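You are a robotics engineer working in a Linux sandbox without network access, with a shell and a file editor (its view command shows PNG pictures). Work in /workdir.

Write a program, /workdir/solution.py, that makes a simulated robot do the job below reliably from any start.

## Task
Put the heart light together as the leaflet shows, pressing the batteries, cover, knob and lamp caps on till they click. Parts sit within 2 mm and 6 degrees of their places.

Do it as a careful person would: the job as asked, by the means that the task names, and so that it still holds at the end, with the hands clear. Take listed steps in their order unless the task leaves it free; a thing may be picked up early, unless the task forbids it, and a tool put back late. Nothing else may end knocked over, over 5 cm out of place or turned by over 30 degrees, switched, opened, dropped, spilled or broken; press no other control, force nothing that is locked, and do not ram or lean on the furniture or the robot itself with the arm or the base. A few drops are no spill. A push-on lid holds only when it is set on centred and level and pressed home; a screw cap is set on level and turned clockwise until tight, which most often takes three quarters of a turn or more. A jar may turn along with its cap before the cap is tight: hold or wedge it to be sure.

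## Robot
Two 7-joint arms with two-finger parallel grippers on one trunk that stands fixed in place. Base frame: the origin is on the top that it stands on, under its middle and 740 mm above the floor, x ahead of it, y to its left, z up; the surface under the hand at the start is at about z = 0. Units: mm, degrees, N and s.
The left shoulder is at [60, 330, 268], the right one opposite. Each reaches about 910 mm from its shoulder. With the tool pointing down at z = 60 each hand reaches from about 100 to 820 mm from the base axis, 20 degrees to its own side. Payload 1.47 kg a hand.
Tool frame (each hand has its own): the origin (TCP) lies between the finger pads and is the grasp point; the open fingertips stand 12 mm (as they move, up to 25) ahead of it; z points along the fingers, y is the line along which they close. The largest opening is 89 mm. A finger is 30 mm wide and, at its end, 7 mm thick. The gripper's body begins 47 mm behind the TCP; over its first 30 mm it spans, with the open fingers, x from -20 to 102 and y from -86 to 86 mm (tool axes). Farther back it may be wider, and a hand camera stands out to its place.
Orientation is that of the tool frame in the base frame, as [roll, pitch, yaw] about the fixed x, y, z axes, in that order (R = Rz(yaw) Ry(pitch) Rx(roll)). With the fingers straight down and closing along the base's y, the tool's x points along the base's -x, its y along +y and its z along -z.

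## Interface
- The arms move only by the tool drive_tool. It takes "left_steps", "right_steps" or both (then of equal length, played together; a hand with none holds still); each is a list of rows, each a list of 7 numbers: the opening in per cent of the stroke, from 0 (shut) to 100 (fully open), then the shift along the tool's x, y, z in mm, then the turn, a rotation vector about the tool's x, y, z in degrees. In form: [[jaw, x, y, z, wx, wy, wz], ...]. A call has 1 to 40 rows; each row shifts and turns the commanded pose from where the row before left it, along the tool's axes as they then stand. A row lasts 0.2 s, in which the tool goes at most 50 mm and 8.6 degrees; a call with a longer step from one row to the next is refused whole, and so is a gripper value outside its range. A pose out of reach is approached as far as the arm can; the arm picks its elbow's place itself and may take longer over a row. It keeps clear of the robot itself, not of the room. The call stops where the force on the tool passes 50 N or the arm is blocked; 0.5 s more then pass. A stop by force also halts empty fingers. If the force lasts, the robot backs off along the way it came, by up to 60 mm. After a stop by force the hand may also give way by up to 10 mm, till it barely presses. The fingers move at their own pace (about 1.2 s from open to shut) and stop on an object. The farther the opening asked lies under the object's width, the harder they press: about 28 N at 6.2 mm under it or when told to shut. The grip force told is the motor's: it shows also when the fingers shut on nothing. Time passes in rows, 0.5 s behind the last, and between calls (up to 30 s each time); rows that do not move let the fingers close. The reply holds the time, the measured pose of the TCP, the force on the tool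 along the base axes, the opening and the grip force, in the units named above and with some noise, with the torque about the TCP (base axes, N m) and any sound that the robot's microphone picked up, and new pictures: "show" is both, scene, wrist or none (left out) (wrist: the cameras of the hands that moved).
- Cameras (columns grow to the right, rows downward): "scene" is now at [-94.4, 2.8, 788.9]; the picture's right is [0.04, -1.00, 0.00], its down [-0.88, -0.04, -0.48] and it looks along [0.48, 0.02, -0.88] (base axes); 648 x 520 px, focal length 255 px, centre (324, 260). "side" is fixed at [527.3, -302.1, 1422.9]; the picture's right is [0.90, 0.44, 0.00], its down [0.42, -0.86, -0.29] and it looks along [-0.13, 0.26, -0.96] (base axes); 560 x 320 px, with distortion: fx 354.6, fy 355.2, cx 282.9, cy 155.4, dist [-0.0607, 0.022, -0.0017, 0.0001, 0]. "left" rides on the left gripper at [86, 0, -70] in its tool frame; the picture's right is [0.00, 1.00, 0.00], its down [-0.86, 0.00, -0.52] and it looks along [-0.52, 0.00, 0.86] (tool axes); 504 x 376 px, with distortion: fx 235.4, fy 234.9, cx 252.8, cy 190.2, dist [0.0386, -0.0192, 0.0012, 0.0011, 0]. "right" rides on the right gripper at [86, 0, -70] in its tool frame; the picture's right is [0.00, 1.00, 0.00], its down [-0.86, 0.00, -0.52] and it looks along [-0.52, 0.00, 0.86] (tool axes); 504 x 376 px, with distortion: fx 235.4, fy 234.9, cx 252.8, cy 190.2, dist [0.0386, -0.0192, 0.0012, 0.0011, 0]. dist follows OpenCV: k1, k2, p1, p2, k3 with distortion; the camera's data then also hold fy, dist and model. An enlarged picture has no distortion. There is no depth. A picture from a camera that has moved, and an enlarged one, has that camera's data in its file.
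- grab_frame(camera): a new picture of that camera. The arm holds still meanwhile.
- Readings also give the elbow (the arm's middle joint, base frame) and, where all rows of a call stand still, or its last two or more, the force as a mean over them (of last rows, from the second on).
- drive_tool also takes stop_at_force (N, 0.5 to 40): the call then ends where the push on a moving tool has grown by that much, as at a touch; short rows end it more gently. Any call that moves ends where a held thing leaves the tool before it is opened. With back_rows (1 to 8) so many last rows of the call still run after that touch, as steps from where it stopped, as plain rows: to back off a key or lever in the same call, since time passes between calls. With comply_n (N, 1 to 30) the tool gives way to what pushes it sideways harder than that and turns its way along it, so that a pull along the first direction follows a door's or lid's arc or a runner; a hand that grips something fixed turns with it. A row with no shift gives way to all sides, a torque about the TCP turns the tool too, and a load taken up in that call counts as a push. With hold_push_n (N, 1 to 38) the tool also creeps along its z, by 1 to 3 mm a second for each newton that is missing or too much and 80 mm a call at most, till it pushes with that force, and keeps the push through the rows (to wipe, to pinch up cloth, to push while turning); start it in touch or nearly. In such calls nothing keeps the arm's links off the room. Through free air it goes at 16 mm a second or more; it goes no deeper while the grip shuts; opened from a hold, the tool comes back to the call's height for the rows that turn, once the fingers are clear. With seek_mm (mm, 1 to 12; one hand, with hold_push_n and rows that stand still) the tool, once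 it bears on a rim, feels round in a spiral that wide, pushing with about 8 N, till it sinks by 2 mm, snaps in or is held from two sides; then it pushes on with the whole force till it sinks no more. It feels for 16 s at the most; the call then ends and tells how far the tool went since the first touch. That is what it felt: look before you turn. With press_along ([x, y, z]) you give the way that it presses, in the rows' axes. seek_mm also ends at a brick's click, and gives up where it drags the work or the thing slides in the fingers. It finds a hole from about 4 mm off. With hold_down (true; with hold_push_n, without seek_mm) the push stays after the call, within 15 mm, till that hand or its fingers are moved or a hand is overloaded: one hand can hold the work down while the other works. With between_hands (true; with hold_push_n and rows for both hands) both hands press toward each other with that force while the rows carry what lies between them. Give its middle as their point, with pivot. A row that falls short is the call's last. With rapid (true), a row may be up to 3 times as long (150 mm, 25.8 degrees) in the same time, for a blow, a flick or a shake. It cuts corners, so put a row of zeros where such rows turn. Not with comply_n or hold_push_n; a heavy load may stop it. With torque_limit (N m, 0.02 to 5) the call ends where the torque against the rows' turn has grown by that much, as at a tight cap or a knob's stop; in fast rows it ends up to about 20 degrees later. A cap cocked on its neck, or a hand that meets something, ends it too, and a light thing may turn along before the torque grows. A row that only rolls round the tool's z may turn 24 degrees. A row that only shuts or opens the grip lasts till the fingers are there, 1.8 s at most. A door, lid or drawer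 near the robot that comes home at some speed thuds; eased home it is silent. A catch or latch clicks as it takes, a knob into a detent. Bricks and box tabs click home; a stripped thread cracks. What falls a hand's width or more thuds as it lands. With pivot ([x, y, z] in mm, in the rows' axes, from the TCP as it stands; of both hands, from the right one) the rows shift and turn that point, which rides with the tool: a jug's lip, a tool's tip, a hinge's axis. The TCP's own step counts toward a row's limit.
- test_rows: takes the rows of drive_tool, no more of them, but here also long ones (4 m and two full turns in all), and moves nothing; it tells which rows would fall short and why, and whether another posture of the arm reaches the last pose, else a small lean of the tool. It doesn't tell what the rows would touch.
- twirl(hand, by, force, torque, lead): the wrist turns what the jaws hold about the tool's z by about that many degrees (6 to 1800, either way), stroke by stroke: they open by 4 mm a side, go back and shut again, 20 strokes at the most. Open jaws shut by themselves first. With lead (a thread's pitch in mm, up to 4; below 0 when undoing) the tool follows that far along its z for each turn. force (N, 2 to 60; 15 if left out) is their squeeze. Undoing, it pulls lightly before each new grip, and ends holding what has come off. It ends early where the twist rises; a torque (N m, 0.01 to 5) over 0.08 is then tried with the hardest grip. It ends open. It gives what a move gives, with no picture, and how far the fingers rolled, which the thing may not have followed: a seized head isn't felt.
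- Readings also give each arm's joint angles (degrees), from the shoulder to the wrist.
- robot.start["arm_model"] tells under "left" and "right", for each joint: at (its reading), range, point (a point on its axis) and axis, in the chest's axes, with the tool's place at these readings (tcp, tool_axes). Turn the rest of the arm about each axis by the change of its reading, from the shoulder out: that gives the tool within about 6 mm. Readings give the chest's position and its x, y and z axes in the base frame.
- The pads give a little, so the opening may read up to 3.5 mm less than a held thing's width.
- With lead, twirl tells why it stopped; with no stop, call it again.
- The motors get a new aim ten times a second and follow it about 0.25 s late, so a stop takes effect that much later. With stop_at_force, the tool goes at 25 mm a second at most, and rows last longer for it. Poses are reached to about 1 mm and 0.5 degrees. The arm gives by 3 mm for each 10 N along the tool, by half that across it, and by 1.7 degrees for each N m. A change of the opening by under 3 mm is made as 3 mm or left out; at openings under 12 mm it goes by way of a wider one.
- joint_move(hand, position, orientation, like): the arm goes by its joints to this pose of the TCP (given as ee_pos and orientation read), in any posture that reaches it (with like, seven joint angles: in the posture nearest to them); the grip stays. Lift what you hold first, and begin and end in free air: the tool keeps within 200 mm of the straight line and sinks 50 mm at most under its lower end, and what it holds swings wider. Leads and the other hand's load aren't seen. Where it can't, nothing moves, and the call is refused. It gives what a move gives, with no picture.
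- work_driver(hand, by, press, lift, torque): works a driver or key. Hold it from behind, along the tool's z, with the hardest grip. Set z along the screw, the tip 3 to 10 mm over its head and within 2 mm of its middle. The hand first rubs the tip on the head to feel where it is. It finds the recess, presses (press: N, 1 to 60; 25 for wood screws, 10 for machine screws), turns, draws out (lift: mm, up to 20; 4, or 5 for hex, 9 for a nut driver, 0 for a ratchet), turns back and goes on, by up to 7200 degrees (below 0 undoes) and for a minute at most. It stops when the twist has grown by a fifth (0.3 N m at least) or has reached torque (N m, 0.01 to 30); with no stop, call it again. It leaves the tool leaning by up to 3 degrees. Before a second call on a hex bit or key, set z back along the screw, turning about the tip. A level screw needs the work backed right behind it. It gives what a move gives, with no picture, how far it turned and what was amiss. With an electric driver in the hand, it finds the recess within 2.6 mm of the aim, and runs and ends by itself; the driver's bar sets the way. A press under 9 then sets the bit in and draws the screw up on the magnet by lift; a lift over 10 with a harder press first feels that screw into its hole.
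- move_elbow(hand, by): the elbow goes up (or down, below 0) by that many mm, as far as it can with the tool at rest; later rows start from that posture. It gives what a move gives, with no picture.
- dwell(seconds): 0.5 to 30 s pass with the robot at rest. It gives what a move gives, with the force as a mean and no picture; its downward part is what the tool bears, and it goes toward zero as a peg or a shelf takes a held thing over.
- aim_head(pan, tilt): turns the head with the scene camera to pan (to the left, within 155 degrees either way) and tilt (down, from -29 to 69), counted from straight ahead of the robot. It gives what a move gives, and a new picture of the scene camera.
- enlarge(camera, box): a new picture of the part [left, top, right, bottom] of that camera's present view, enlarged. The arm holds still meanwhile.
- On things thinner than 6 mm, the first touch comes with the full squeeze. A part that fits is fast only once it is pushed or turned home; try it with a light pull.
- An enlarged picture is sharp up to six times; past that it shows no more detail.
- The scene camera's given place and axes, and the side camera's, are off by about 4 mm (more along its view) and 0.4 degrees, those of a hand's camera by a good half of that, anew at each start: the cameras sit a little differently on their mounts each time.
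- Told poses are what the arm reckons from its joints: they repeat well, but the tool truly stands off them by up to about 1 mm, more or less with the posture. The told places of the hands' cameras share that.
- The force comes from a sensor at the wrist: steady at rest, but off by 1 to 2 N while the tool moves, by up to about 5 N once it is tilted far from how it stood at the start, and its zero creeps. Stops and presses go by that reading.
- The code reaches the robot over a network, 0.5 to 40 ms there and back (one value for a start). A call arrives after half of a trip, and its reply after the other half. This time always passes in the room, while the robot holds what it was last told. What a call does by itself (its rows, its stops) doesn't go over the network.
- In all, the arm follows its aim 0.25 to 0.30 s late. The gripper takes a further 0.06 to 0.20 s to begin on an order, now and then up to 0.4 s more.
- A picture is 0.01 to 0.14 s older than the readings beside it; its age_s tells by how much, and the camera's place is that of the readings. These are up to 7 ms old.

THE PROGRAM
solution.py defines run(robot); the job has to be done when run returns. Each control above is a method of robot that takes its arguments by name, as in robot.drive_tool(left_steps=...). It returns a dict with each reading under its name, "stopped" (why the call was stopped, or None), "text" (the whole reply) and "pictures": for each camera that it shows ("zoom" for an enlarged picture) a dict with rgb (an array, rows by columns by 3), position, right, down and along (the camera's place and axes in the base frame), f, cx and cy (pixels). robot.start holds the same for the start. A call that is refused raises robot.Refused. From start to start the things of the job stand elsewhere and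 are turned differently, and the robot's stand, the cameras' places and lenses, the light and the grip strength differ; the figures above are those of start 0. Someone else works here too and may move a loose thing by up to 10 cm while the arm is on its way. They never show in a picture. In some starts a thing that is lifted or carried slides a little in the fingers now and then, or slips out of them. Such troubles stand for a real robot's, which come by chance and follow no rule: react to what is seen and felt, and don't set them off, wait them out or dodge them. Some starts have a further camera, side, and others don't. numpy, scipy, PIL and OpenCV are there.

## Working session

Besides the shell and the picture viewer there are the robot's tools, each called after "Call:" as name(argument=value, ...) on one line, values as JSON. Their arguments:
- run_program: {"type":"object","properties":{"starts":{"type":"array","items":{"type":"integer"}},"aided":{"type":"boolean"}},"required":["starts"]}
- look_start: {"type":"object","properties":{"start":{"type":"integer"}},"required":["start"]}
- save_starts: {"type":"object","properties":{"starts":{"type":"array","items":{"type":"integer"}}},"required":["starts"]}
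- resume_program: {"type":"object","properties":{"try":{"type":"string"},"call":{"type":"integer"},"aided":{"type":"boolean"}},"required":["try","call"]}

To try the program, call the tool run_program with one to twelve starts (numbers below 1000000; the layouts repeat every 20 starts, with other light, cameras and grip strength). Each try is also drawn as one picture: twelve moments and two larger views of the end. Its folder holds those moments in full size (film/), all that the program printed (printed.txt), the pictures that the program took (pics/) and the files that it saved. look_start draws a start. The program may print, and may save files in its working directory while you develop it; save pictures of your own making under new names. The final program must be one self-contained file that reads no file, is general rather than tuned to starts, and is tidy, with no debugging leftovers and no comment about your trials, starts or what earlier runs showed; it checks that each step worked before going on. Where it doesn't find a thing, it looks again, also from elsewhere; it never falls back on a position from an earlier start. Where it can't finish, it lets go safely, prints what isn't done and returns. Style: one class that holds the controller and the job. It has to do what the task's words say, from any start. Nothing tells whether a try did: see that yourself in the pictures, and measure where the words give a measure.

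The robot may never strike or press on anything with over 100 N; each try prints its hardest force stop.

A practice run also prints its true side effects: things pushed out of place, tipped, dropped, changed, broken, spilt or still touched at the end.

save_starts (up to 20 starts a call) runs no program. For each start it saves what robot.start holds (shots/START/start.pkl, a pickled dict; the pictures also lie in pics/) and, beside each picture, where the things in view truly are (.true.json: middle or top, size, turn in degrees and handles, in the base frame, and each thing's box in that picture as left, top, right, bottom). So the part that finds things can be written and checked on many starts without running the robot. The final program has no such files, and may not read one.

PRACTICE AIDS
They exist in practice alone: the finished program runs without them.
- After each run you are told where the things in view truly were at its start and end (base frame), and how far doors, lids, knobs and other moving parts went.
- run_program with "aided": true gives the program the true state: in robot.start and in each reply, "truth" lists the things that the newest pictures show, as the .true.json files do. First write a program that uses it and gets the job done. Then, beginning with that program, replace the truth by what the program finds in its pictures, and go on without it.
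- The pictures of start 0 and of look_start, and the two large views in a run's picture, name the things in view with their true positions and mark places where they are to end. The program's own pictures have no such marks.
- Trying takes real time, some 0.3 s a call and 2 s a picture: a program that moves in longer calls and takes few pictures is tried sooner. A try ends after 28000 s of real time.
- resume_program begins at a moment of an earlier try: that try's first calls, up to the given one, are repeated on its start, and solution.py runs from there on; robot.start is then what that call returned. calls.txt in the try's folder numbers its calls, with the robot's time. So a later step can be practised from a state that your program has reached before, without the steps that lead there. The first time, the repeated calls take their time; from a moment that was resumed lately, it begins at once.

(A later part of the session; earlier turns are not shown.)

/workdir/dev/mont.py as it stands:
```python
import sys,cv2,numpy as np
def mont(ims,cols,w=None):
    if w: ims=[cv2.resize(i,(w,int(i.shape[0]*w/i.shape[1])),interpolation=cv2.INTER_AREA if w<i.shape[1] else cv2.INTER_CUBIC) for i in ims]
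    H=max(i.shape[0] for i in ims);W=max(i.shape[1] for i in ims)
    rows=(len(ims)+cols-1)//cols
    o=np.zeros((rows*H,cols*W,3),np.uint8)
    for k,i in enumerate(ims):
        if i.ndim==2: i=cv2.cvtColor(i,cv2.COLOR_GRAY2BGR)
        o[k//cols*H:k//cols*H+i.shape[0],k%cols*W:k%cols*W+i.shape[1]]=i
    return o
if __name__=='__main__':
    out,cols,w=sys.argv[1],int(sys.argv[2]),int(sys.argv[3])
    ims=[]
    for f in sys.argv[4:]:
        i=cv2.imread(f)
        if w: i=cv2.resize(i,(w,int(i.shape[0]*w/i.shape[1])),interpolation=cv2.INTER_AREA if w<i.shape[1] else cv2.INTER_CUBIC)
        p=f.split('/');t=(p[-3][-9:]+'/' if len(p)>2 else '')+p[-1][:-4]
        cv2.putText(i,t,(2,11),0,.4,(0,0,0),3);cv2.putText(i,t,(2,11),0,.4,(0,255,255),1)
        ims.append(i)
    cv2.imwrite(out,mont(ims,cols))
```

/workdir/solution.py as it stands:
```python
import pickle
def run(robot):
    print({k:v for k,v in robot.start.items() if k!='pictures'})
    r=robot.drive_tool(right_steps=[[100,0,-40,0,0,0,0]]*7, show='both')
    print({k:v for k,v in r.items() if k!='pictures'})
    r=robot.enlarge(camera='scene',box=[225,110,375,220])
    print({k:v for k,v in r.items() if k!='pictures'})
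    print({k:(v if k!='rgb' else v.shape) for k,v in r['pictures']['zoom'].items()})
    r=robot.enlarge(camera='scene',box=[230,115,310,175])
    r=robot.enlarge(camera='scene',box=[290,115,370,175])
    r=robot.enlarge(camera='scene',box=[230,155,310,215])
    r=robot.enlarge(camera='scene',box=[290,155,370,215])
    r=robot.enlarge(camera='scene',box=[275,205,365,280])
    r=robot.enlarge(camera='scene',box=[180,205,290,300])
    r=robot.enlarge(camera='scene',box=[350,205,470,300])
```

View /workdir/v/a.png

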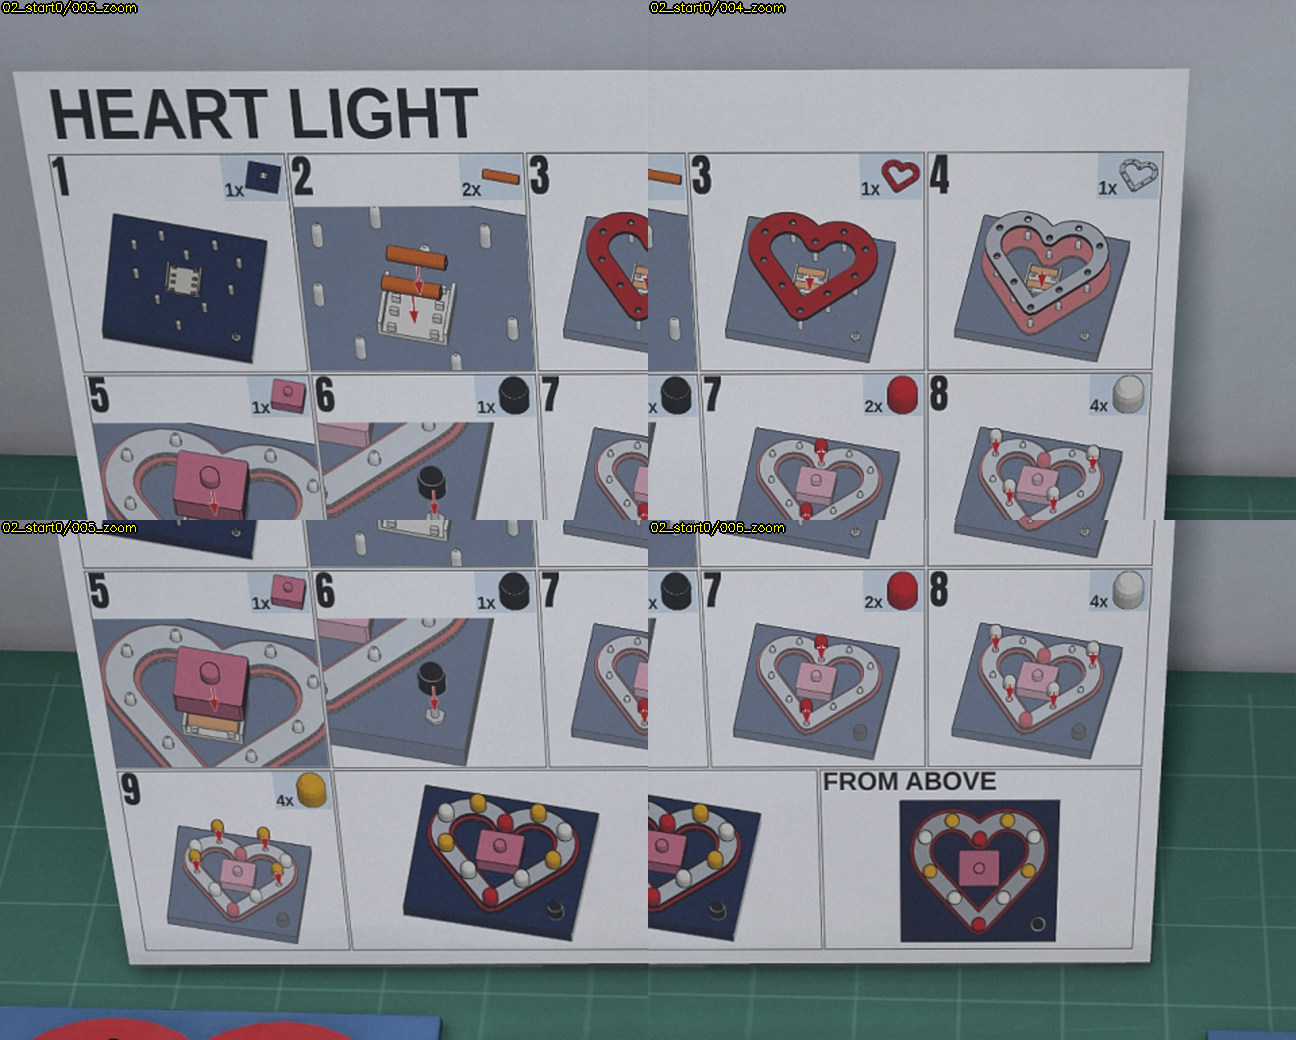

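View /workdir/v/b.png

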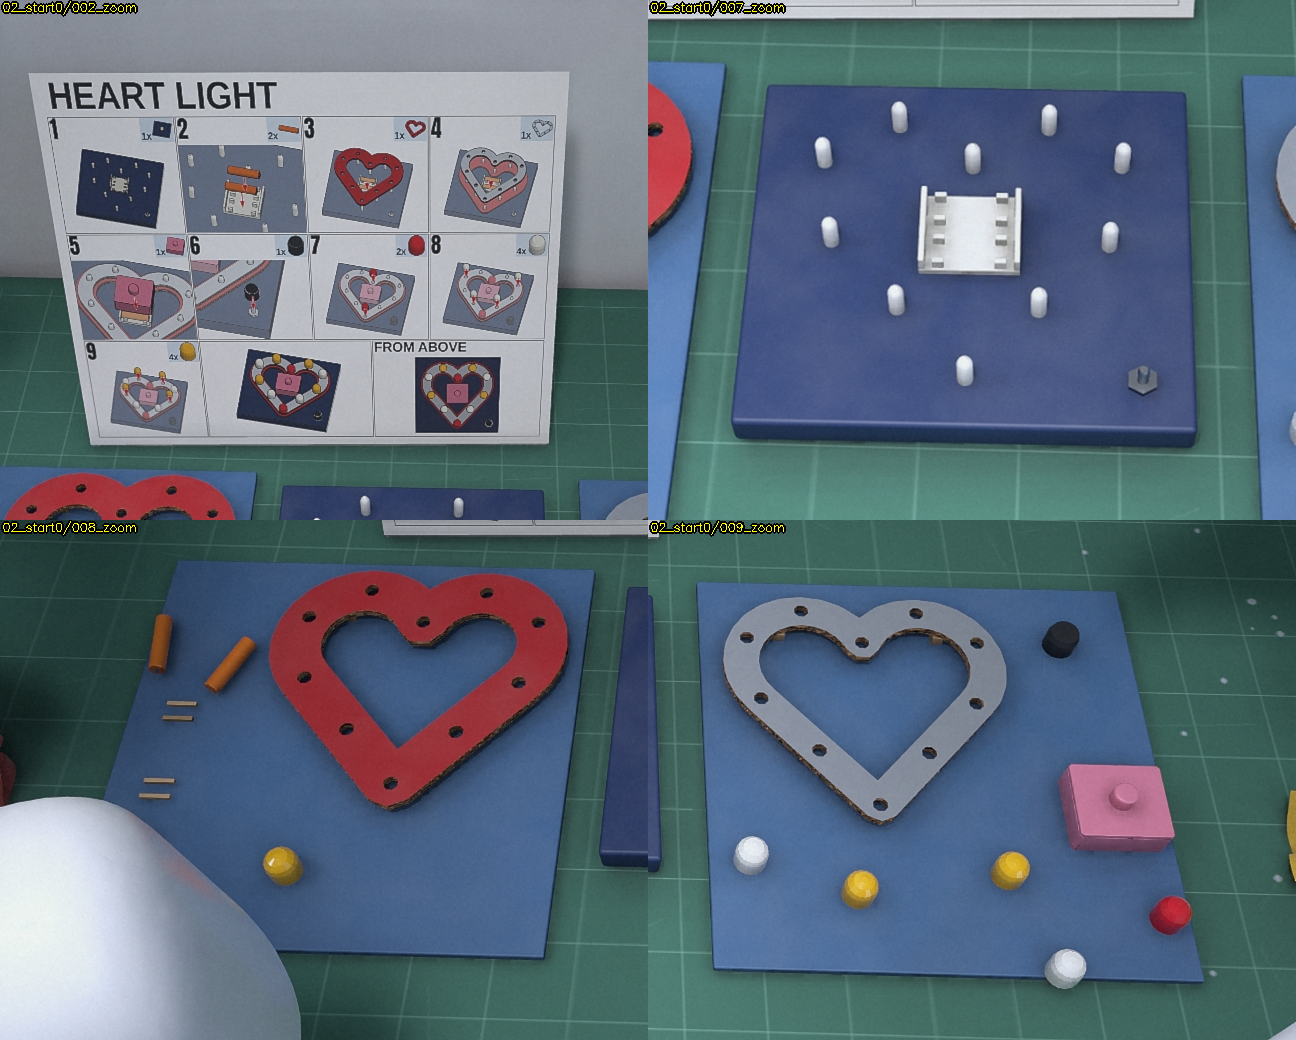

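```bash
cd /workdir; cat > dev/t1.py <<'E'
import pickle,json,glob,cv2,numpy as np,sys
sys.path.insert(0,'dev')
from mont import mont
ims=[]
for s in range(20):
    st=pickle.load(open(f'shots/{s}/start.pkl','rb'))
    T={}
    for f in glob.glob(f'shots/{s}/pics/*.true.json'):
        j=json.load(open(f))
        if s==0 and 'left' in f: print(j)
        for t in (j if isinstance(j,list) else j.get('things')):
            T[(t['name'],tuple(t['centre']))]=t
    print(s,list(st['pictures']),st['left_ee_pos'],st['right_ee_pos'],st['head pan, tilt'],st['pictures']['scene']['position'],st['pictures']['scene']['f'],st['pictures']['left']['f'])
    print('   ','; '.join(f"{''.join(w[0] for w in k[0].split())} {int(k[1][0])},{int(k[1][1])},{int(k[1][2])}"+(f" y{int(t['yaw'])}" if 'cap' not in k[0] and 'knob' not in k[0] else '')+(f" TILT{t['tilt']}" if t['tilt'] else '') for k,t in sorted(T.items())))
    i=st['pictures']['scene']['rgb'][80:400,100:560,::-1].copy()
    cv2.putText(i,str(s),(2,15),0,.6,(0,255,255),2)
    ims.append(i)
cv2.imwrite('v/a.png',mont(ims,4))
E
python3 dev/t1.py
```

```text
{'time_s': 0.0, 'things': [{'name': 'lamp board', 'centre': [400.0, 32.0, 21.0], 'size': [230.0, 210.0, 42.0], 'yaw': -90.0, 'tilt': 0, 'foot_top_z': [0.0, 42.0], 'box': [-6, -2, 75, 126]}, {'name': 'red card heart', 'centre': [419.0, 285.0, 17.0], 'size': [202.0, 188.0, 5.0], 'yaw': -90.0, 'tilt': 0, 'foot_top_z': [14.0, 19.0], 'box': [78, -2, 219, 132]}, {'name': 'silver card heart', 'centre': [418.0, -225.0, 17.0], 'size': [192.0, 178.0, 5.0], 'yaw': -90.0, 'tilt': 0, 'foot_top_z': [14.0, 19.0]}, {'name': 'orange battery', 'centre': [436.0, 413.0, 11.0], 'size': [44.0, 10.0, 11.0], 'yaw': -24.0, 'tilt': 0, 'foot_top_z': [6.0, 17.0], 'box': [228, 62, 245, 96]}, {'name': 'orange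 battery', 'centre': [452.0, 465.0, 11.0], 'size': [44.0, 10.0, 11.0], 'yaw': -173.0, 'tilt': 0, 'foot_top_z': [6.0, 17.0], 'box': [267, 74, 276, 107]}, {'name': 'pink battery cover', 'centre': [345.0, -377.0, 21.0], 'size': [59.0, 53.0, 30.0], 'yaw': -90.0, 'tilt': 0, 'foot_top_z': [6.0, 36.0]}, {'name': 'black knob', 'centre': [480.0, -365.0, 14.0], 'size': [22.0, 22.0, 16.0], 'yaw': 37.0, 'tilt': 0, 'foot_top_z': [6.0, 22.0]}, {'name': 'red lamp cap', 'centre': [156.0, 281.0, 10.0], 'size': [21.0, 21.0, 20.0], 'yaw': 149.0, 'tilt': 0, 'foot_top_z': [0.0, 20.0]}, {'name': 'red lamp cap', 'centre': [271.0, -399.0, 16.0], 'size': [21.0, 21.0, 20.0], 'yaw': 4.0, 'tilt': 0, 'foot_top_z': [6.0, 26.0]}, {'name': 'white lamp cap', 'centre': [305.0, -141.0, 16.0], 'size': [21.0, 21.0, 20.0], 'yaw': -95.0, 'tilt': 0, 'foot_top_z': [6.0, 26.0]}, {'name': 'white lamp cap', 'centre': [233.0, -328.0, 16.0], 'size': [21.0, 21.0, 20.0], 'yaw': 159.0, 'tilt': 0, 'foot_top_z': [6.0, 26.0]}, {'name': 'white lamp cap', 'centre': [176.0, 337.0, 10.0], 'size': [21.0, 21.0, 20.0], 'yaw': 173.0, 'tilt': 0, 'foot_top_z': [0.0, 20.0]}, {'name': 'yellow lamp cap', 'centre': [283.0, -208.0, 16.0], 'size': [21.0, 21.0, 20.0], 'yaw': 138.0, 'tilt': 0, 'foot_top_z': [6.0, 26.0]}, {'name': 'yellow lamp cap', 'centre': [284.0, 344.0, 16.0], 'size': [21.0, 21.0, 20.0], 'yaw': 1.0, 'tilt': 0, 'foot_top_z': [6.0, 26.0]}, {'name': 'yellow lamp cap', 'centre': [299.0, -304.0, 16.0], 'size': [21.0, 21.0, 20.0], 'yaw': -113.0, 'tilt': 0, 'foot_top_z': [6.0, 26.0]}, {'name': 'silver heart board', 'centre': [380.0, -265.0, 7.0], 'size': [300.0, 300.0, 14.0], 'yaw': -90.0, 'tilt': 0, 'foot_top_z': [0.0, 14.0]}]}
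0 ['scene', 'right', 'left', 'side'] [480.2, 436.5, 326.2] [381.8, -87.0, 299.8] [2.4, 61.3] [-94.4   2.8 788.9] 254.8 235.4
    bk 480,-365,14; lb 400,32,21 y-90; ob 436,413,11 y-24; ob 452,465,11 y-173; pbc 345,-377,21 y-90; rch 419,285,17 y-90; rlc 156,281,10; rlc 271,-399,16; sch 418,-225,17 y-90; shb 380,-265,7 y-90; wlc 176,337,10; wlc 233,-328,16; wlc 305,-141,16; ylc 283,-208,16; ylc 284,344,16; ylc 299,-304,16
1 ['scene', 'right', 'left', 'side'] [387.4, 56.2, 292.6] [522.7, -306.9, 251.4] [-2.3, 60.9] [-93.9  -2.8 789.4] 257.4 235.4
    bk 468,-494,14; lb 354,-84,21 y-90; ob 243,411,5 y-140 TILT104; ob 369,312,11 y1 TILT9; pbc 373,-507,21 y-136; rch 419,185,17 y-90; rlc 274,174,16; rlc 286,-505,16; sch 418,-325,17 y-90; wlc 136,105,10; wlc 234,-430,16; wlc 265,280,16; wlc 269,-381,16; ylc 124,175,10; ylc 290,-440,16; ylc 443,327,16
2 ['scene', 'right', 'left', 'side'] [479.7, 113.6, 250.5] [456.9, -299.5, 269.6] [-11.4, 67.9] [-103.6  -11.4  781.9] 312.6 235.4
    bk 319,-528,8; lb 253,-76,21 y-86; ob 244,339,12 y-89; ob 387,372,11 y-178 TILT27; pbc 247,-531,19 y118 TILT7; rch 325,186,17 y-89; rlc 83,219,10 TILT90; rlc 169,-514,16; sch 318,-325,17 y-90; wlc 57,148,10; wlc 160,298,16; wlc 193,-262,16; ylc 41,205,10; ylc 165,-310,16; ylc 200,352,16; ylc 305,-463,16
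3 ['scene', 'right', 'left', 'side'] [377.4, 267.4, 346.5] [383.3, -80.8, 330.4] [3.9, 63.4] [-97.    4.3 786.6] 319.2 235.4
    bk 396,-427,8; lb 359,28,21 y-9; ob 315,447,13 y9 TILT11; ob 408,470,11 y129 TILT9; pbc 311,-380,21 y-63; rch 369,285,17 y-90; rlc 86,228,10; rlc 466,-468,10 TILT88; sch 368,-225,17 y-90; wlc 215,-155,16; wlc 215,380,16; wlc 238,267,16; wlc 244,-292,16; ylc 135,249,10; ylc 201,428,16; ylc 232,-249,16
4 ['scene', 'right', 'left', 'side'] [382.2, 81.5, 319.9] [389.4, -249.2, 317.0] [-12.1, 61.9] [-96.4 -13.7 788.2] 264.3 235.4
    bk 494,-579,8; lb 382,-123,21 y-92; ob 276,292,11 y-164; ob 453,303,11 y119; pbc 409,-554,21 y-3; rch 419,135,17 y-90; rlc 186,176,10; rlc 327,-578,10; sch 418,-375,17 y-90; wlc 265,-470,16; wlc 265,-305,16; wlc 273,183,16; wlc 279,242,16; ylc 79,81,10; ylc 278,-432,16; ylc 380,336,10
5 ['scene', 'right', 'left', 'side'] [384.4, 75.3, 330.4] [447.4, -360.9, 295.3] [-9.5, 59.7] [-93.3 -11.2 790.8] 261.4 235.4
    bk 513,-541,14; lb 408,-118,21 y-96; ob 478,276,11 y53; ob 480,340,10 y66 TILT12; pbc 350,-564,21 y72; rch 427,140,17 y-88; rlc 257,152,16; rlc 424,-520,16; sch 418,-375,17 y-90; wlc 185,105,10 TILT88; wlc 219,223,10; wlc 241,-473,16; wlc 272,-323,16; ylc 169,45,10; ylc 235,283,16; ylc 292,-439,16
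6 ['scene', 'right', 'left', 'side'] [396.5, 238.8, 329.8] [362.8, -146.6, 322.5] [-3.6, 65.8] [-99.8  -3.8 783.6] 247.3 235.4
    bk 394,-451,14; lb 345,-27,21 y-174; ob 238,465,5 y-48 TILT176; ob 342,415,11 y156 TILT9; pbc 295,-427,21 y-90; rch 369,235,17 y-90; rlc 229,180,16; rlc 231,-451,16; sch 368,-275,17 y-90; wlc 185,270,16; wlc 214,347,16; wlc 215,-370,16; wlc 237,-216,16; ylc 37,201,10; ylc 215,-315,16; ylc 258,407,16
7 ['scene', 'right', 'left', 'side'] [458.5, 61.6, 259.8] [473.8, -349.4, 256.1] [-9.5, 60.5] [-94.2 -11.1 789.9] 323.5 235.4
    bk 512,-562,14; lb 397,-114,21 y-91; ob 382,314,12 y-59 TILT8; ob 492,317,11 y22 TILT9; pbc 418,-555,21 y137; rch 419,135,17 y-90; rlc 171,54,10; rlc 336,-578,10; sch 418,-375,17 y-90; wlc 244,216,16; wlc 265,-305,16; wlc 280,-483,16; wlc 285,113,16; ylc 261,47,16; ylc 278,-433,16; ylc 436,320,16
8 ['scene', 'right', 'left', 'side'] [421.5, 191.2, 302.4] [409.6, -214.6, 286.3] [-4.0, 62.0] [-95.2  -4.6 788.2] 254.9 235.4
    bk 459,-494,14; lb 382,-61,21 y-90; ob 301,370,11 y159 TILT9; ob 465,330,11 y-138 TILT9; pbc 345,-477,21 y-90; rch 419,185,17 y-90; rlc 183,190,10; rlc 265,-475,16; sch 419,-325,17 y-90; wlc 217,136,13 TILT17; wlc 265,-255,16; wlc 291,284,16; wlc 538,-294,14 TILT26; ylc 92,226,10; ylc 231,369,16; ylc 265,-365,16
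9 ['scene', 'right', 'left', 'side'] [444.9, 128.9, 258.5] [347.8, -179.9, 343.0] [-8.6, 61.6] [-95.4  -9.8 788.6] 330.9 235.4
    bk 388,-528,8; lb 410,-62,21 y-87; ob 235,365,11 y80 TILT9; ob 433,313,11 y-9 TILT9; pbc 310,-513,21 y15; rch 419,185,17 y-90; rlc 217,-511,10; rlc 235,104,16; sch 418,-325,17 y-90; wlc 174,168,10; wlc 248,270,16; wlc 265,-255,16; wlc 452,-457,16; ylc 220,181,13 TILT19; ylc 265,-365,16; ylc 279,385,13 TILT19
10 ['scene', 'right', 'left', 'side'] [446.1, 123.3, 272.4] [474.5, -317.2, 271.0] [-10.7, 62.3] [-96.6 -12.  787.9] 294.0 235.4
    bk 498,-528,8; lb 394,-73,21 y-93; ob 235,360,11 y-16 TILT9; ob 385,372,11 y-156 TILT9; pbc 368,-483,21 y-162; rch 419,185,17 y-90; rlc 243,-525,13 TILT20; rlc 266,122,16; sch 418,-325,17 y-90; wlc 195,122,10; wlc 213,283,10; wlc 265,-255,16; wlc 303,-279,16; ylc 123,161,10; ylc 265,-365,16; ylc 460,369,16
11 ['scene', 'right', 'left', 'side'] [437.4, 152.2, 274.3] [350.0, -176.0, 346.5] [-7.4, 62.3] [-96.   -8.2 787.8] 282.2 235.4
    bk 408,-481,14; lb 384,-74,21 y-85; ob 285,422,5 y178 TILT158; ob 364,335,11 y53 TILT171; pbc 499,-475,21 y3; rch 419,185,17 y-90; rlc 134,150,10; rlc 309,-567,10 TILT86; sch 418,-325,17 y-90; wlc 231,276,16; wlc 236,139,16; wlc 265,-420,16; wlc 271,-241,16; ylc 131,208,10; ylc 265,-365,16; ylc 265,335,16
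12 ['scene', 'right', 'left', 'side'] [462.8, 223.9, 292.4] [424.2, -185.0, 273.1] [-0.6, 62.2] [-95.3  -0.8 788. ] 329.4 235.4
    bk 366,-464,14; lb 416,-18,21 y-96; ob 315,450,9 y-116 TILT56; ob 466,429,11 y88 TILT9; pbc 510,-447,21 y147; rch 424,243,17 y-91; rlc 130,249,10; rlc 271,-472,14 TILT27; sch 418,-275,17 y-90; wlc 203,146,10; wlc 273,342,16; wlc 282,-198,16; wlc 300,-290,16; ylc 264,237,16; ylc 303,-400,16; ylc 312,376,16
13 ['scene', 'right', 'left', 'side'] [548.5, 349.0, 247.5] [365.7, -140.3, 331.4] [-1.2, 63.7] [-97.2  -1.4 786.2] 336.2 235.4
    bk 472,-443,14; lb 330,-18,21 y-87; ob 194,385,11 y-144 TILT9; ob 307,393,11 y83 TILT9; pbc 294,-448,21 y-115; rch 369,235,17 y-90; rlc 184,-434,16; rlc 219,192,16; sch 368,-275,17 y-90; wlc 75,208,10; wlc 215,330,16; wlc 226,-196,16; wlc 394,-406,16; ylc 166,216,10; ylc 226,-301,16; ylc 267,432,14 TILT28
14 ['scene', 'right', 'left', 'side'] [518.2, 19.4, 269.0] [365.2, -284.9, 342.0] [-15.6, 68.8] [-105.7  -15.3  781.1] 287.5 235.4
    bk 417,-526,14; lb 302,-122,21 y-5; ob 167,286,5 y-90 TILT132; ob 412,289,11 y148 TILT27; pbc 170,-539,20 y-32 TILT8; rch 378,134,17 y-89; rlc 132,164,10; rlc 427,-571,16; sch 364,-380,17 y-92; wlc 96,76,10; wlc 213,-305,16; wlc 230,-512,16; wlc 232,245,16; ylc 210,-415,16; ylc 239,59,16; ylc 257,374,10 TILT88
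15 ['scene', 'right', 'left', 'side'] [383.6, 81.5, 315.4] [386.1, -255.1, 310.1] [-12.6, 61.1] [-95.6 -14.4 789.2] 244.5 235.4
    bk 364,-524,14; lb 397,-70,21 y-91; ob 273,364,11 y9; ob 355,350,12 y-90; pbc 280,-500,21 y-50; rch 433,194,17 y-90; rlc 105,234,10; rlc 494,-508,16; sch 419,-339,17 y-87; wlc 187,121,10; wlc 262,-376,16; wlc 279,290,16; wlc 305,-367,16; ylc 156,177,10; ylc 280,-423,16; ylc 456,350,16
16 ['scene', 'right', 'left', 'side'] [383.9, 258.5, 322.5] [514.7, -96.4, 258.8] [1.1, 61.1] [-93.5   1.3 788.2] 286.5 235.4
    bk 519,-400,14; lb 396,35,21 y-95; ob 373,462,11 y-70 TILT9; ob 475,422,11 y-13 TILT9; pbc 357,-383,21 y171; rch 419,285,17 y-90; rlc 194,334,10; rlc 294,-366,16; sch 418,-225,17 y-90; wlc 217,291,10; wlc 277,393,16; wlc 296,-323,16; wlc 305,-220,16; ylc 176,231,10; ylc 446,474,16; ylc 504,-354,16
17 ['scene', 'right', 'left', 'side'] [445.3, 217.3, 246.7] [441.1, -139.6, 280.6] [-6.4, 61.2] [-94.6  -7.4 789. ] 270.8 235.4
    bk 418,-451,14; lb 375,-9,21 y-94; ob 388,374,11 y-56; ob 428,388,11 y94; pbc 293,-415,21 y-91; rch 369,235,17 y-90; rlc 91,218,10; rlc 229,-478,13 TILT19; sch 368,-275,17 y-90; wlc 135,151,10; wlc 212,348,16; wlc 215,-205,16; wlc 231,-407,16; ylc 167,216,10; ylc 215,-315,16; ylc 259,415,16
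18 ['scene', 'right', 'left', 'side'] [343.6, 187.7, 349.3] [436.3, -153.9, 248.4] [2.9, 64.4] [-98.1   3.1 785.5] 292.1 235.4
    bk 511,-366,14; lb 381,27,21 y-90; ob 315,421,11 y174; ob 335,490,9 y98 TILT10; pbc 331,-401,21 y-124; rch 419,285,17 y-90; rlc 73,208,10; rlc 403,-426,13 TILT19; sch 418,-225,17 y-90; wlc 216,292,10; wlc 260,-288,16; wlc 265,380,16; wlc 456,-354,16; ylc 173,239,10; ylc 222,427,14 TILT26; ylc 302,-216,16
19 ['scene', 'right', 'left', 'side'] [426.1, 180.9, 272.9] [423.0, -188.3, 273.1] [-6.5, 65.8] [-100.2   -6.9  784. ] 244.0 235.4
    bk 451,-450,14; lb 346,-30,21 y-91; ob 321,412,11 y54; ob 404,382,11 y-47; pbc 286,-461,21 y53; rch 369,235,17 y-90; rlc 62,232,10; rlc 180,-477,13 TILT19; sch 368,-275,17 y-90; wlc 161,208,10; wlc 233,-380,16; wlc 248,330,16; wlc 249,-287,16; ylc 212,207,16; ylc 213,420,16; ylc 215,-315,16
```

View /workdir/v/a.png

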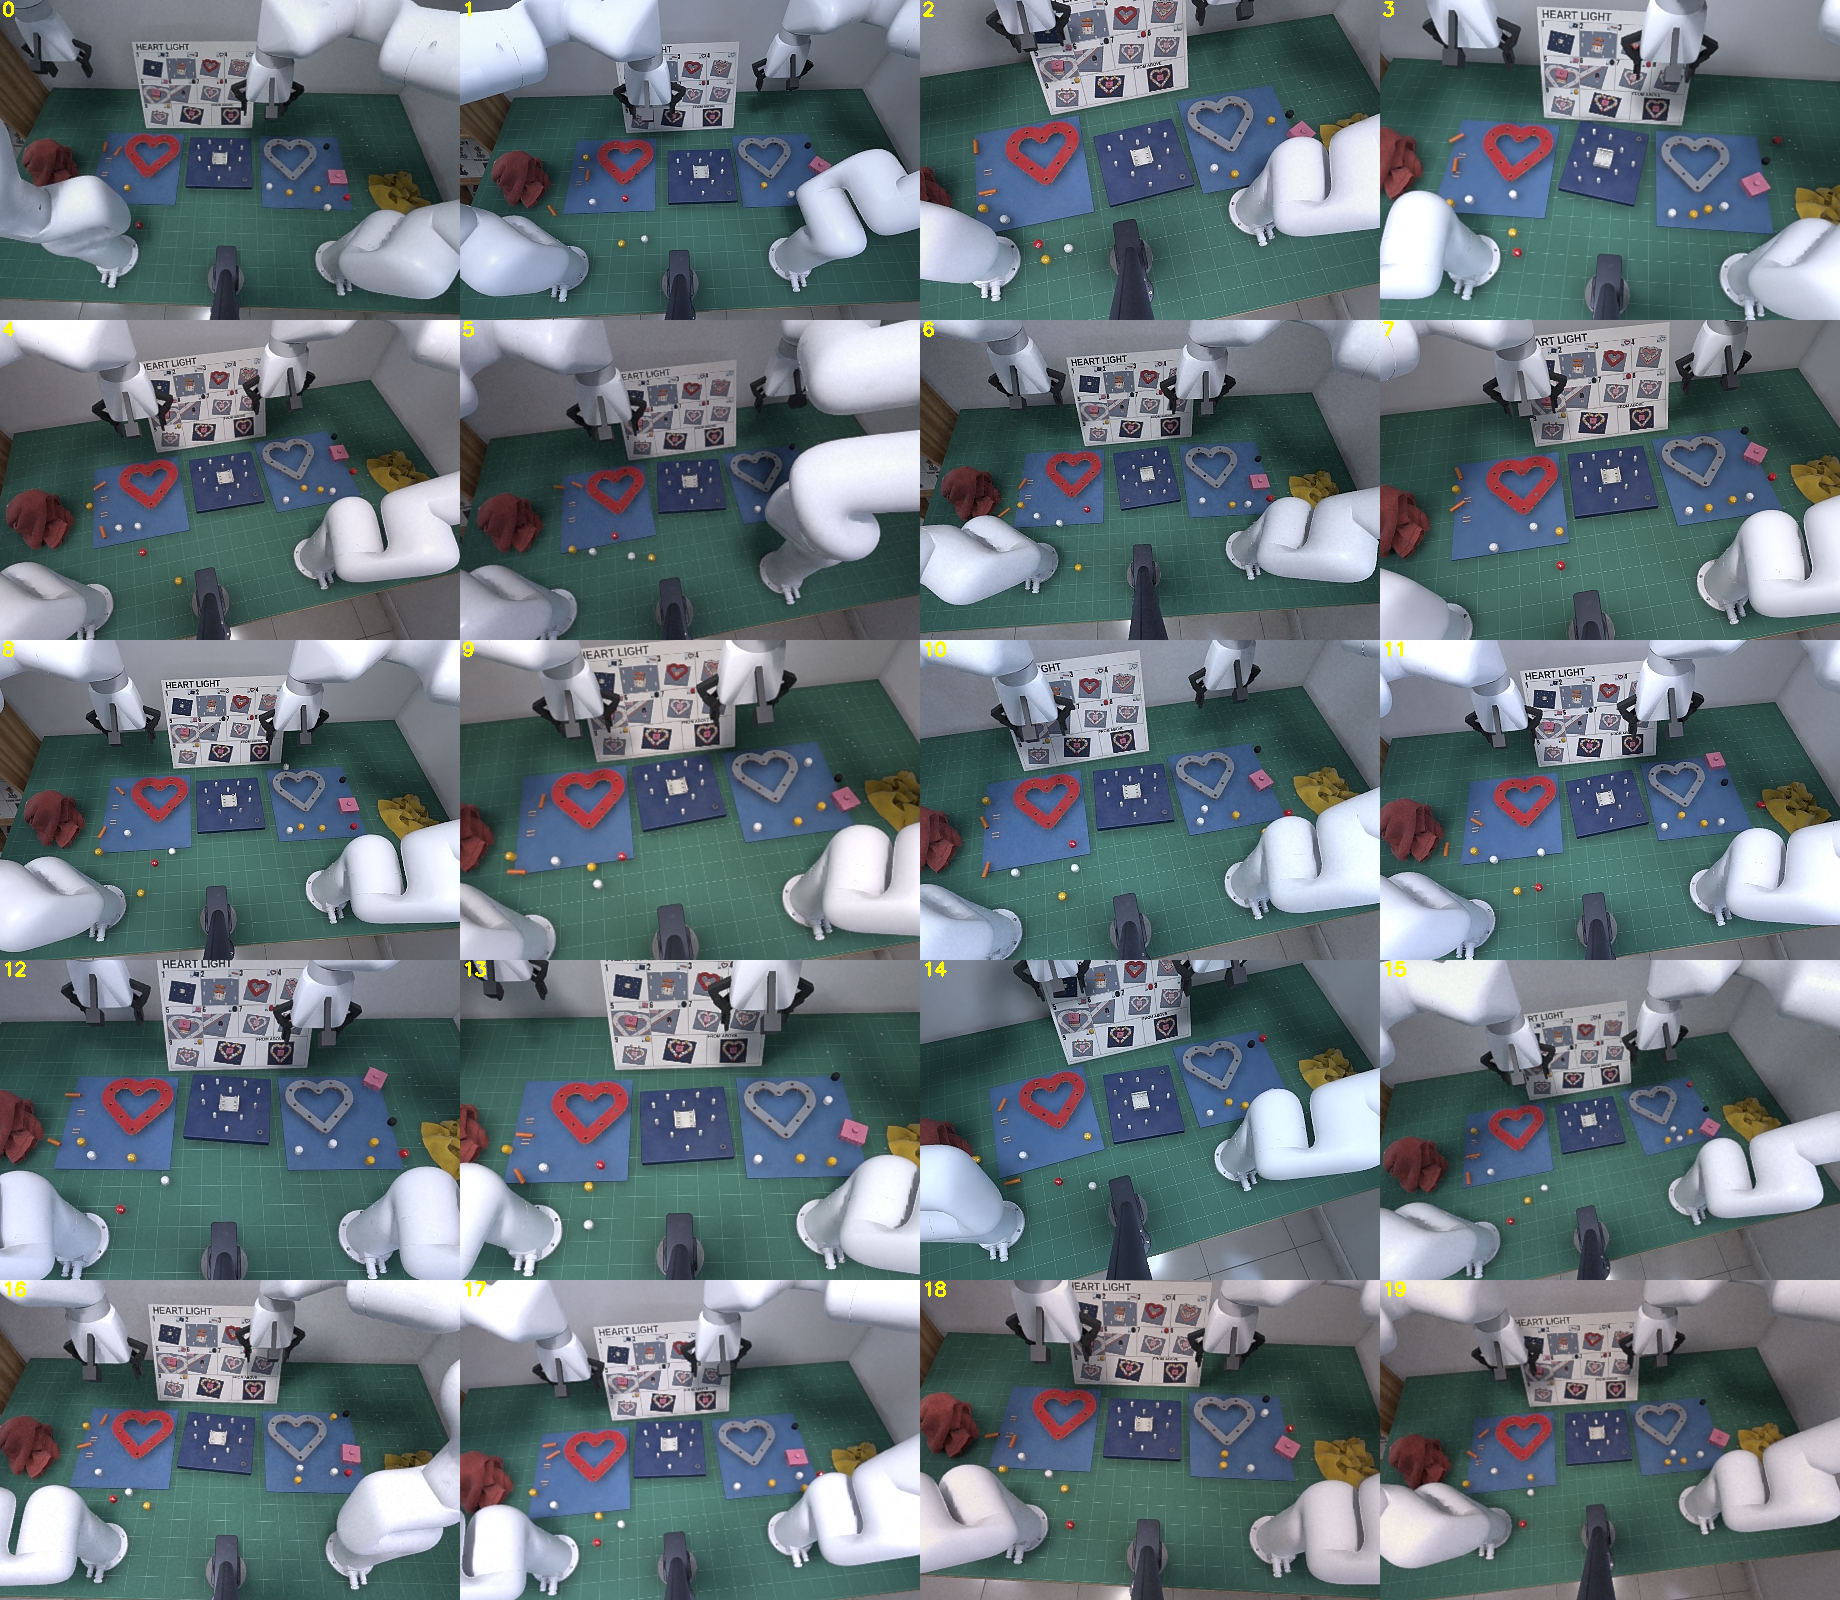

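```bash
cd /workdir; cat > dev/base.py <<'E'
import pickle, time
import numpy as np, cv2
from scipy.spatial.transform import Rotation as Rot
np.set_printoptions(precision=2,suppress=True,linewidth=200)
def Rz(a): return Rot.from_euler('z',a,degrees=True).as_matrix()
def Ry(a): return Rot.from_euler('y',a,degrees=True).as_matrix()
def Rx(a): return Rot.from_euler('x',a,degrees=True).as_matrix()
DOWN=np.diag([-1.,1,-1])
def down(yaw=0,pitch=0): return Rz(yaw)@DOWN@Ry(pitch)
def project(pic,P):
    P=np.atleast_2d(np.asarray(P,float))-np.asarray(pic['position'])
    z=P@np.asarray(pic['along']);x=P@np.asarray(pic['right'])/z;y=P@np.asarray(pic['down'])/z
    if pic.get('dist') is not None:
        k1,k2,p1,p2,k3=pic['dist'];r=x*x+y*y;g=1+k1*r+k2*r*r+k3*r**3
        x,y=x*g+2*p1*x*y+p2*(r+2*x*x),y*g+p1*(r+2*y*y)+2*p2*x*y
    return np.c_[pic['cx']+pic['f']*x,pic['cy']+pic.get('fy',pic['f'])*y]
class B:
    def __init__(s,robot):
        s.robot=robot;s.st=robot.start;s.jaw={'left':100,'right':100};s.log=[]
        s.cam={}
        for h in s.jaw:
            pic=robot.start['pictures'].get(h) or robot.grab_frame(camera=h)['pictures'][h]
            p,R=s.pose(h)
            s.cam[h]=dict(pic,rgb=None,position=R.T@(pic['position']-p),right=R.T@pic['right'],down=R.T@pic['down'],along=R.T@pic['along'])
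    def pose(s,h): return np.array(s.st[h+'_ee_pos']),Rot.from_euler('xyz',s.st[h+'_orientation'],degrees=True).as_matrix()
    def say(s,h,tag=''):
        r=s.st
        extra=[l for l in r['text'].split('\n') if not l.startswith(('t:','left_','right_','chest','head','left joints','right joints'))]
        print(tag,r['t'],r[h+'_ee_pos'],r[h+'_orientation'],'F',r[h+'_ft_force'],r[h+'_wrist_torque'],'w',r[h+'_gripper_width'],r[h+'_grasp_force'],r['stopped'] or '',extra or '')
    def drive(s,h,rows,**k):
        s.st=s.robot.drive_tool(**{h+'_steps':[[float(v) for v in r] for r in rows]},**k);return s.st
    def rows(s,h,p,R,step=30,turn=8,start=None):
        p0,R0=start or s.pose(h);p=np.asarray(p,float)
        w=Rot.from_matrix(R0.T@R).as_rotvec(degrees=True)
        n=int(max(1,np.ceil(np.linalg.norm(p-p0)/step),np.ceil(np.linalg.norm(w)/turn)))
        return [[s.jaw[h],*((R0@Rot.from_rotvec(w*i/n,degrees=True).as_matrix()).T@(p-p0)/n),*(w/n)] for i in range(n)]
    def go(s,h,p,R=None,jaw=None,step=30,**k):
        if jaw is not None: s.jaw[h]=jaw
        if R is None: R=s.pose(h)[1]
        rows=s.rows(h,p,R,step)
        for i in range(0,len(rows),40):
            s.drive(h,rows[i:i+40],**k)
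            if s.st['stopped']: break
        return s.st
    def grip(s,h,jaw):
        s.jaw[h]=jaw;return s.drive(h,[[jaw,0,0,0,0,0,0]]*2)
    def view(s,h):
        p,R=s.pose(h);c=s.cam[h]
        return dict(c,position=p+R@c['position'],right=R@c['right'],down=R@c['down'],along=R@c['along'])
    def zoom(s,h,P,size,tag=''):
        v=s.view(h) if h in s.jaw else s.robot.start['pictures'][h]
        W,H=(504,376) if h in s.jaw else (648,520)
        u=project(v,P)[0];d=(np.asarray(P)-v['position'])@v['along']
        hh=min(H/2,size/2/d*v['f']);ww=hh*W/H
        u=np.clip(u,[ww,hh],[W-ww,H-hh])
        box=[int(round(a)) for a in (u[0]-ww,u[1]-hh,u[0]+ww,u[1]+hh)]
        r=s.robot.enlarge(camera=h,box=box)
        s.log.append(dict(tag=tag,cam=h,box=box,pic=r['pictures']['zoom'],st={k:v for k,v in r.items() if k!='pictures'}))
        return r['pictures']['zoom']
    def frame(s,h,tag=''):
        r=s.robot.grab_frame(camera=h)
        s.log.append(dict(tag=tag,cam=h,pic=r['pictures'][h],st={k:v for k,v in r.items() if k!='pictures'}))
        return r['pictures'][h]
    def save(s): pickle.dump(s.log,open('log.pkl','wb'))
E
cat > dev/e1.py <<'E'
def run(robot):
    b=B(robot);h='right'
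    print(b.cam)
    b.go(h,[400,32,90],down(0));b.say(h);b.frame(h)
    b.zoom(h,[410,32,25],70)
    b.zoom(h,[322,-60,30],40)
    b.zoom(h,[325,32,30],40)
    b.go(h,[410,52,80],down(90));b.say(h);b.frame(h)
    b.zoom(h,[410,32,25],70)
    b.go(h,[410,-225,90],down(0));b.say(h);b.frame(h)
    b.zoom(h,[470,-225,19],90)
    b.go(h,[480,-365,60],down(0));b.say(h)
    b.zoom(h,[480,-365,14],40)
    b.go(h,[345,-377,70],down(0));b.say(h)
    b.zoom(h,[345,-377,20],90)
    b.go(h,[299,-304,60],down(0));b.say(h)
    b.zoom(h,[299,-304,16],40)
    b.go(h,[299,-304,200],down(0));b.say(h)
    h='left'
    b.go(h,[436,413,50],down(0));b.say(h);b.frame(h)
    b.zoom(h,[436,413,11],60)
    b.go(h,[436,413,50],down(-100));b.say(h)
    b.zoom(h,[436,413,11],60)
    b.go(h,[436,413,50],down(-170));b.say(h)
    b.zoom(h,[436,413,11],60)
    print(b.st['text'])
    b.save()
E
cat dev/base.py dev/e1.py > solution.py
```

```text
(no output)
```

Call:
run_program(starts=[0])

```text
start 0: the program ran to its end; ended at 24 s after 25 calls; force stops 0; side effects: none; picture: runs/003_start0/film.png
truly, at the start (base frame, mm): lamp board middle [400.0, 32.0, 21.0], turned -90.0 degrees; red card heart middle [419.0, 285.0, 17.0], turned -90.0 degrees; silver card heart middle [418.0, -225.0, 17.0], turned -90.0 degrees; orange battery middle [436.0, 413.0, 11.0], turned -24.0 degrees; orange battery middle [452.0, 465.0, 11.0], turned -173.0 degrees; pink battery cover middle [345.0, -377.0, 21.0], turned -90.0 degrees; black knob middle [480.0, -365.0, 14.0], turned 37.0 degrees; red lamp cap middle [156.0, 281.0, 10.0], turned 149.0 degrees; red lamp cap middle [271.0, -399.0, 16.0], turned 4.0 degrees; white lamp cap middle [305.0, -141.0, 16.0], turned -95.0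 degrees; white lamp cap middle [233.0, -328.0, 16.0], turned 159.0 degrees; white lamp cap middle [176.0, 337.0, 10.0], turned 173.0 degrees; yellow lamp cap middle [283.0, -208.0, 16.0], turned 138.0 degrees; yellow lamp cap middle [284.0, 344.0, 16.0], turned 1.0 degrees; yellow lamp cap middle [299.0, -304.0, 16.0], turned -113.0 degrees; silver heart board middle [380.0, -265.0, 7.0], turned -90.0 degrees
truly, at the end (base frame, mm): lamp board middle [400.0, 32.0, 21.0], turned -90.0 degrees; red card heart middle [419.0, 285.0, 17.0], turned -90.0 degrees; silver card heart middle [418.0, -225.0, 17.0], turned -90.0 degrees; orange battery middle [436.0, 413.0, 11.0], turned -24.0 degrees; orange battery middle [452.0, 465.0, 11.0], turned -173.0 degrees; pink battery cover middle [345.0, -377.0, 21.0], turned -90.0 degrees; black knob middle [480.0, -365.0, 14.0], turned 37.0 degrees; red lamp cap middle [156.0, 281.0, 10.0], turned 149.0 degrees; red lamp cap middle [271.0, -399.0, 16.0], turned 4.0 degrees; white lamp cap middle [305.0, -141.0, 16.0], turned -95.0 degrees; white lamp cap middle [233.0, -328.0, 16.0], turned 159.0 degrees; white lamp cap middle [176.0, 337.0, 10.0], turned 173.0 degrees; yellow lamp cap middle [283.0, -208.0, 16.0], turned 138.0 degrees; yellow lamp cap middle [284.0, 344.0, 16.0], turned 1.0 degrees; yellow lamp cap middle [299.0, -304.0, 16.0], turned -113.0 degrees; red heart board middle [380.0, 325.0, 7.0], turned -90.0 degrees
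{'left': {'position': array([ 86. ,  -0.2, -69.8]), 'right': array([0., 1., 0.]), 'down': array([-0.86,  0.  , -0.52]), 'along': array([-0.52,  0.  ,  0.86]), 'f': 235.4, 'cx': 252.8, 'cy': 190.2, 'fy': 234.9, 'dist': array([ 0.04, -0.02,  0.  ,  0.  ,  0.  ]), 'model': 'radial', 'age_s': 0.049, 'rgb': None}, 'right': {'position': array([ 85. ,  -0.3, -69.1]), 'right': array([ 0.,  1., -0.]), 'down': array([-0.86,  0.  , -0.52]), 'along': array([-0.52,  0.  ,  0.86]), 'f': 235.4, 'cx': 252.8, 'cy': 190.2, 'fy': 234.9, 'dist': array([ 0.04, -0.02,  0.  ,  0.  ,  0.  ]), 'model': 'radial', 'age_s': 0.025, 'rgb': None}}
 2.4 [400.1, 32.1, 90.0] [180.0, 0.0, -179.9] F [-0.1, -0.2, 0.2] [0.04, -0.02, 0.0] w 88.8 0.0  
 6.2 [408.5, 52.0, 79.8] [-179.9, 0.0, -92.0] F [-0.2, 0.0, 0.2] [0.0, -0.03, 0.0] w 88.8 0.1  
 10.0 [411.5, -225.4, 90.4] [179.9, 0.0, 180.0] F [-0.1, -0.2, 0.1] [0.04, -0.02, 0.0] w 88.8 0.1  
 11.8 [479.9, -365.9, 59.4] [179.7, -0.1, 179.9] F [-0.2, -0.1, 0.0] [0.01, -0.03, -0.02] w 88.8 0.0  
 13.3 [344.7, -377.1, 70.9] [-179.8, 0.0, 179.9] F [-0.2, -0.4, 0.3] [0.05, -0.02, 0.0] w 88.8 0.0  
 14.5 [298.3, -303.9, 59.8] [-179.7, -0.1, 180.0] F [0.0, -0.2, 0.3] [0.04, 0.0, -0.01] w 88.8 0.1  
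 16.2 [299.1, -303.8, 199.5] [179.8, 0.0, -180.0] F [-0.1, 0.2, -0.1] [-0.02, 0.01, 0.0] w 88.8 0.1  
 18.8 [436.9, 413.2, 49.9] [-180.0, -0.1, 180.0] F [0.1, -0.1, 0.2] [0.01, 0.0, 0.0] w 88.8 0.1  
 22.0 [435.1, 413.1, 50.3] [179.9, 0.0, 80.0] F [0.1, 0.0, 0.0] [0.0, 0.01, 0.0] w 88.8 0.1  
 24.3 [436.5, 413.4, 50.4] [179.9, 0.0, 9.9] F [0.1, 0.0, 0.1] [0.01, 0.01, 0.0] w 88.8 0.1  
t: 24.3
left_ee_pos: [436.5, 413.4, 50.4]
left_orientation: [179.9, 0.0, 9.9]
left_ft_force: [0.1, 0.0, 0.1]
left_wrist_torque: [0.01, 0.01, 0.0]
left_gripper_width: 88.8
left_grasp_force: 0.1
left_joint angles: [-27.2, 4.2, 14.4, 146.4, -1.9, 29.6, -1.2]
left_elbow: [130.0, 351.1, 557.0]
right_ee_pos: [299.0, -303.9, 199.3]
right_orientation: [179.7, 0.0, -180.0]
right_ft_force: [-0.1, -0.2, -0.1]
right_wrist_torque: [0.03, -0.01, -0.01]
right_gripper_width: 88.8
right_grasp_force: 0.1
right_joint angles: [-101.1, 84.8, 130.8, 154.4, -50.1, 101.2, -120.5]
right_elbow: [43.1, -620.9, 329.2]
left joints allow a turn about the tool's z of: [220.0, -170.0]
chest position: [-0.1, -0.1, 267.9]
chest axes: [[1.0, 0.0, 0.0], [0.0, 1.0, 0.0], [0.0, 0.0, 1.0]]
head pan, tilt: [2.4, 61.3]
```

```bash
cd /workdir; d=$(ls -d runs/* | tail -1); ls $d $d/pics; cat $d/printed.txt | head -c 3500; python3 dev/mont.py v/a.png 4 0 $(ls $d/pics/*.png | grep -v 000_)
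```

```text
runs/003_start0:
calls.txt
film
film.png
log.pkl
pics
printed.txt
solution.py

runs/003_start0/pics:
000_left.json
000_left.png
000_right.json
000_right.png
000_scene.json
000_scene.png
000_side.json
000_side.png
002_right.json
002_right.png
003_zoom.json
003_zoom.png
004_zoom.json
004_zoom.png
005_zoom.json
005_zoom.png
008_right.json
008_right.png
009_zoom.json
009_zoom.png
011_right.json
011_right.png
012_zoom.json
012_zoom.png
015_zoom.json
015_zoom.png
017_zoom.json
017_zoom.png
019_zoom.json
019_zoom.png
023_left.json
023_left.png
024_zoom.json
024_zoom.png
026_zoom.json
026_zoom.png
029_zoom.json
029_zoom.png
{'left': {'position': array([ 86. ,  -0.2, -69.8]), 'right': array([0., 1., 0.]), 'down': array([-0.86,  0.  , -0.52]), 'along': array([-0.52,  0.  ,  0.86]), 'f': 235.4, 'cx': 252.8, 'cy': 190.2, 'fy': 234.9, 'dist': array([ 0.04, -0.02,  0.  ,  0.  ,  0.  ]), 'model': 'radial', 'age_s': 0.049, 'rgb': None}, 'right': {'position': array([ 85. ,  -0.3, -69.1]), 'right': array([ 0.,  1., -0.]), 'down': array([-0.86,  0.  , -0.52]), 'along': array([-0.52,  0.  ,  0.86]), 'f': 235.4, 'cx': 252.8, 'cy': 190.2, 'fy': 234.9, 'dist': array([ 0.04, -0.02,  0.  ,  0.  ,  0.  ]), 'model': 'radial', 'age_s': 0.025, 'rgb': None}}
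 2.4 [400.1, 32.1, 90.0] [180.0, 0.0, -179.9] F [-0.1, -0.2, 0.2] [0.04, -0.02, 0.0] w 88.8 0.0  
 6.2 [408.5, 52.0, 79.8] [-179.9, 0.0, -92.0] F [-0.2, 0.0, 0.2] [0.0, -0.03, 0.0] w 88.8 0.1  
 10.0 [411.5, -225.4, 90.4] [179.9, 0.0, 180.0] F [-0.1, -0.2, 0.1] [0.04, -0.02, 0.0] w 88.8 0.1  
 11.8 [479.9, -365.9, 59.4] [179.7, -0.1, 179.9] F [-0.2, -0.1, 0.0] [0.01, -0.03, -0.02] w 88.8 0.0  
 13.3 [344.7, -377.1, 70.9] [-179.8, 0.0, 179.9] F [-0.2, -0.4, 0.3] [0.05, -0.02, 0.0] w 88.8 0.0  
 14.5 [298.3, -303.9, 59.8] [-179.7, -0.1, 180.0] F [0.0, -0.2, 0.3] [0.04, 0.0, -0.01] w 88.8 0.1  
 16.2 [299.1, -303.8, 199.5] [179.8, 0.0, -180.0] F [-0.1, 0.2, -0.1] [-0.02, 0.01, 0.0] w 88.8 0.1  
 18.8 [436.9, 413.2, 49.9] [-180.0, -0.1, 180.0] F [0.1, -0.1, 0.2] [0.01, 0.0, 0.0] w 88.8 0.1  
 22.0 [435.1, 413.1, 50.3] [179.9, 0.0, 80.0] F [0.1, 0.0, 0.0] [0.0, 0.01, 0.0] w 88.8 0.1  
 24.3 [436.5, 413.4, 50.4] [179.9, 0.0, 9.9] F [0.1, 0.0, 0.1] [0.01, 0.01, 0.0] w 88.8 0.1  
t: 24.3
left_ee_pos: [436.5, 413.4, 50.4]
left_orientation: [179.9, 0.0, 9.9]
left_ft_force: [0.1, 0.0, 0.1]
left_wrist_torque: [0.01, 0.01, 0.0]
left_gripper_width: 88.8
left_grasp_force: 0.1
left_joint angles: [-27.2, 4.2, 14.4, 146.4, -1.9, 29.6, -1.2]
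left_elbow: [130.0, 351.1, 557.0]
right_ee_pos: [299.0, -303.9, 199.3]
right_orientation: [179.7, 0.0, -180.0]
right_ft_force: [-0.1, -0.2, -0.1]
right_wrist_torque: [0.03, -0.01, -0.01]
right_gripper_width: 88.8
right_grasp_force: 0.1
right_joint angles: [-101.1, 84.8, 130.8, 154.4, -50.1, 101.2, -120.5]
right_elbow: [43.1, -620.9, 329.2]
left joints allow a turn about the tool's z of: [220.0, -170.0]
chest position: [-0.1, -0.1, 267.9]
chest axes: [[1.0, 0.0, 0.0], [0.0, 1.0, 0.0], [0.0, 0.0, 1.0]]
head pan, tilt: [2.4, 61.3]
```

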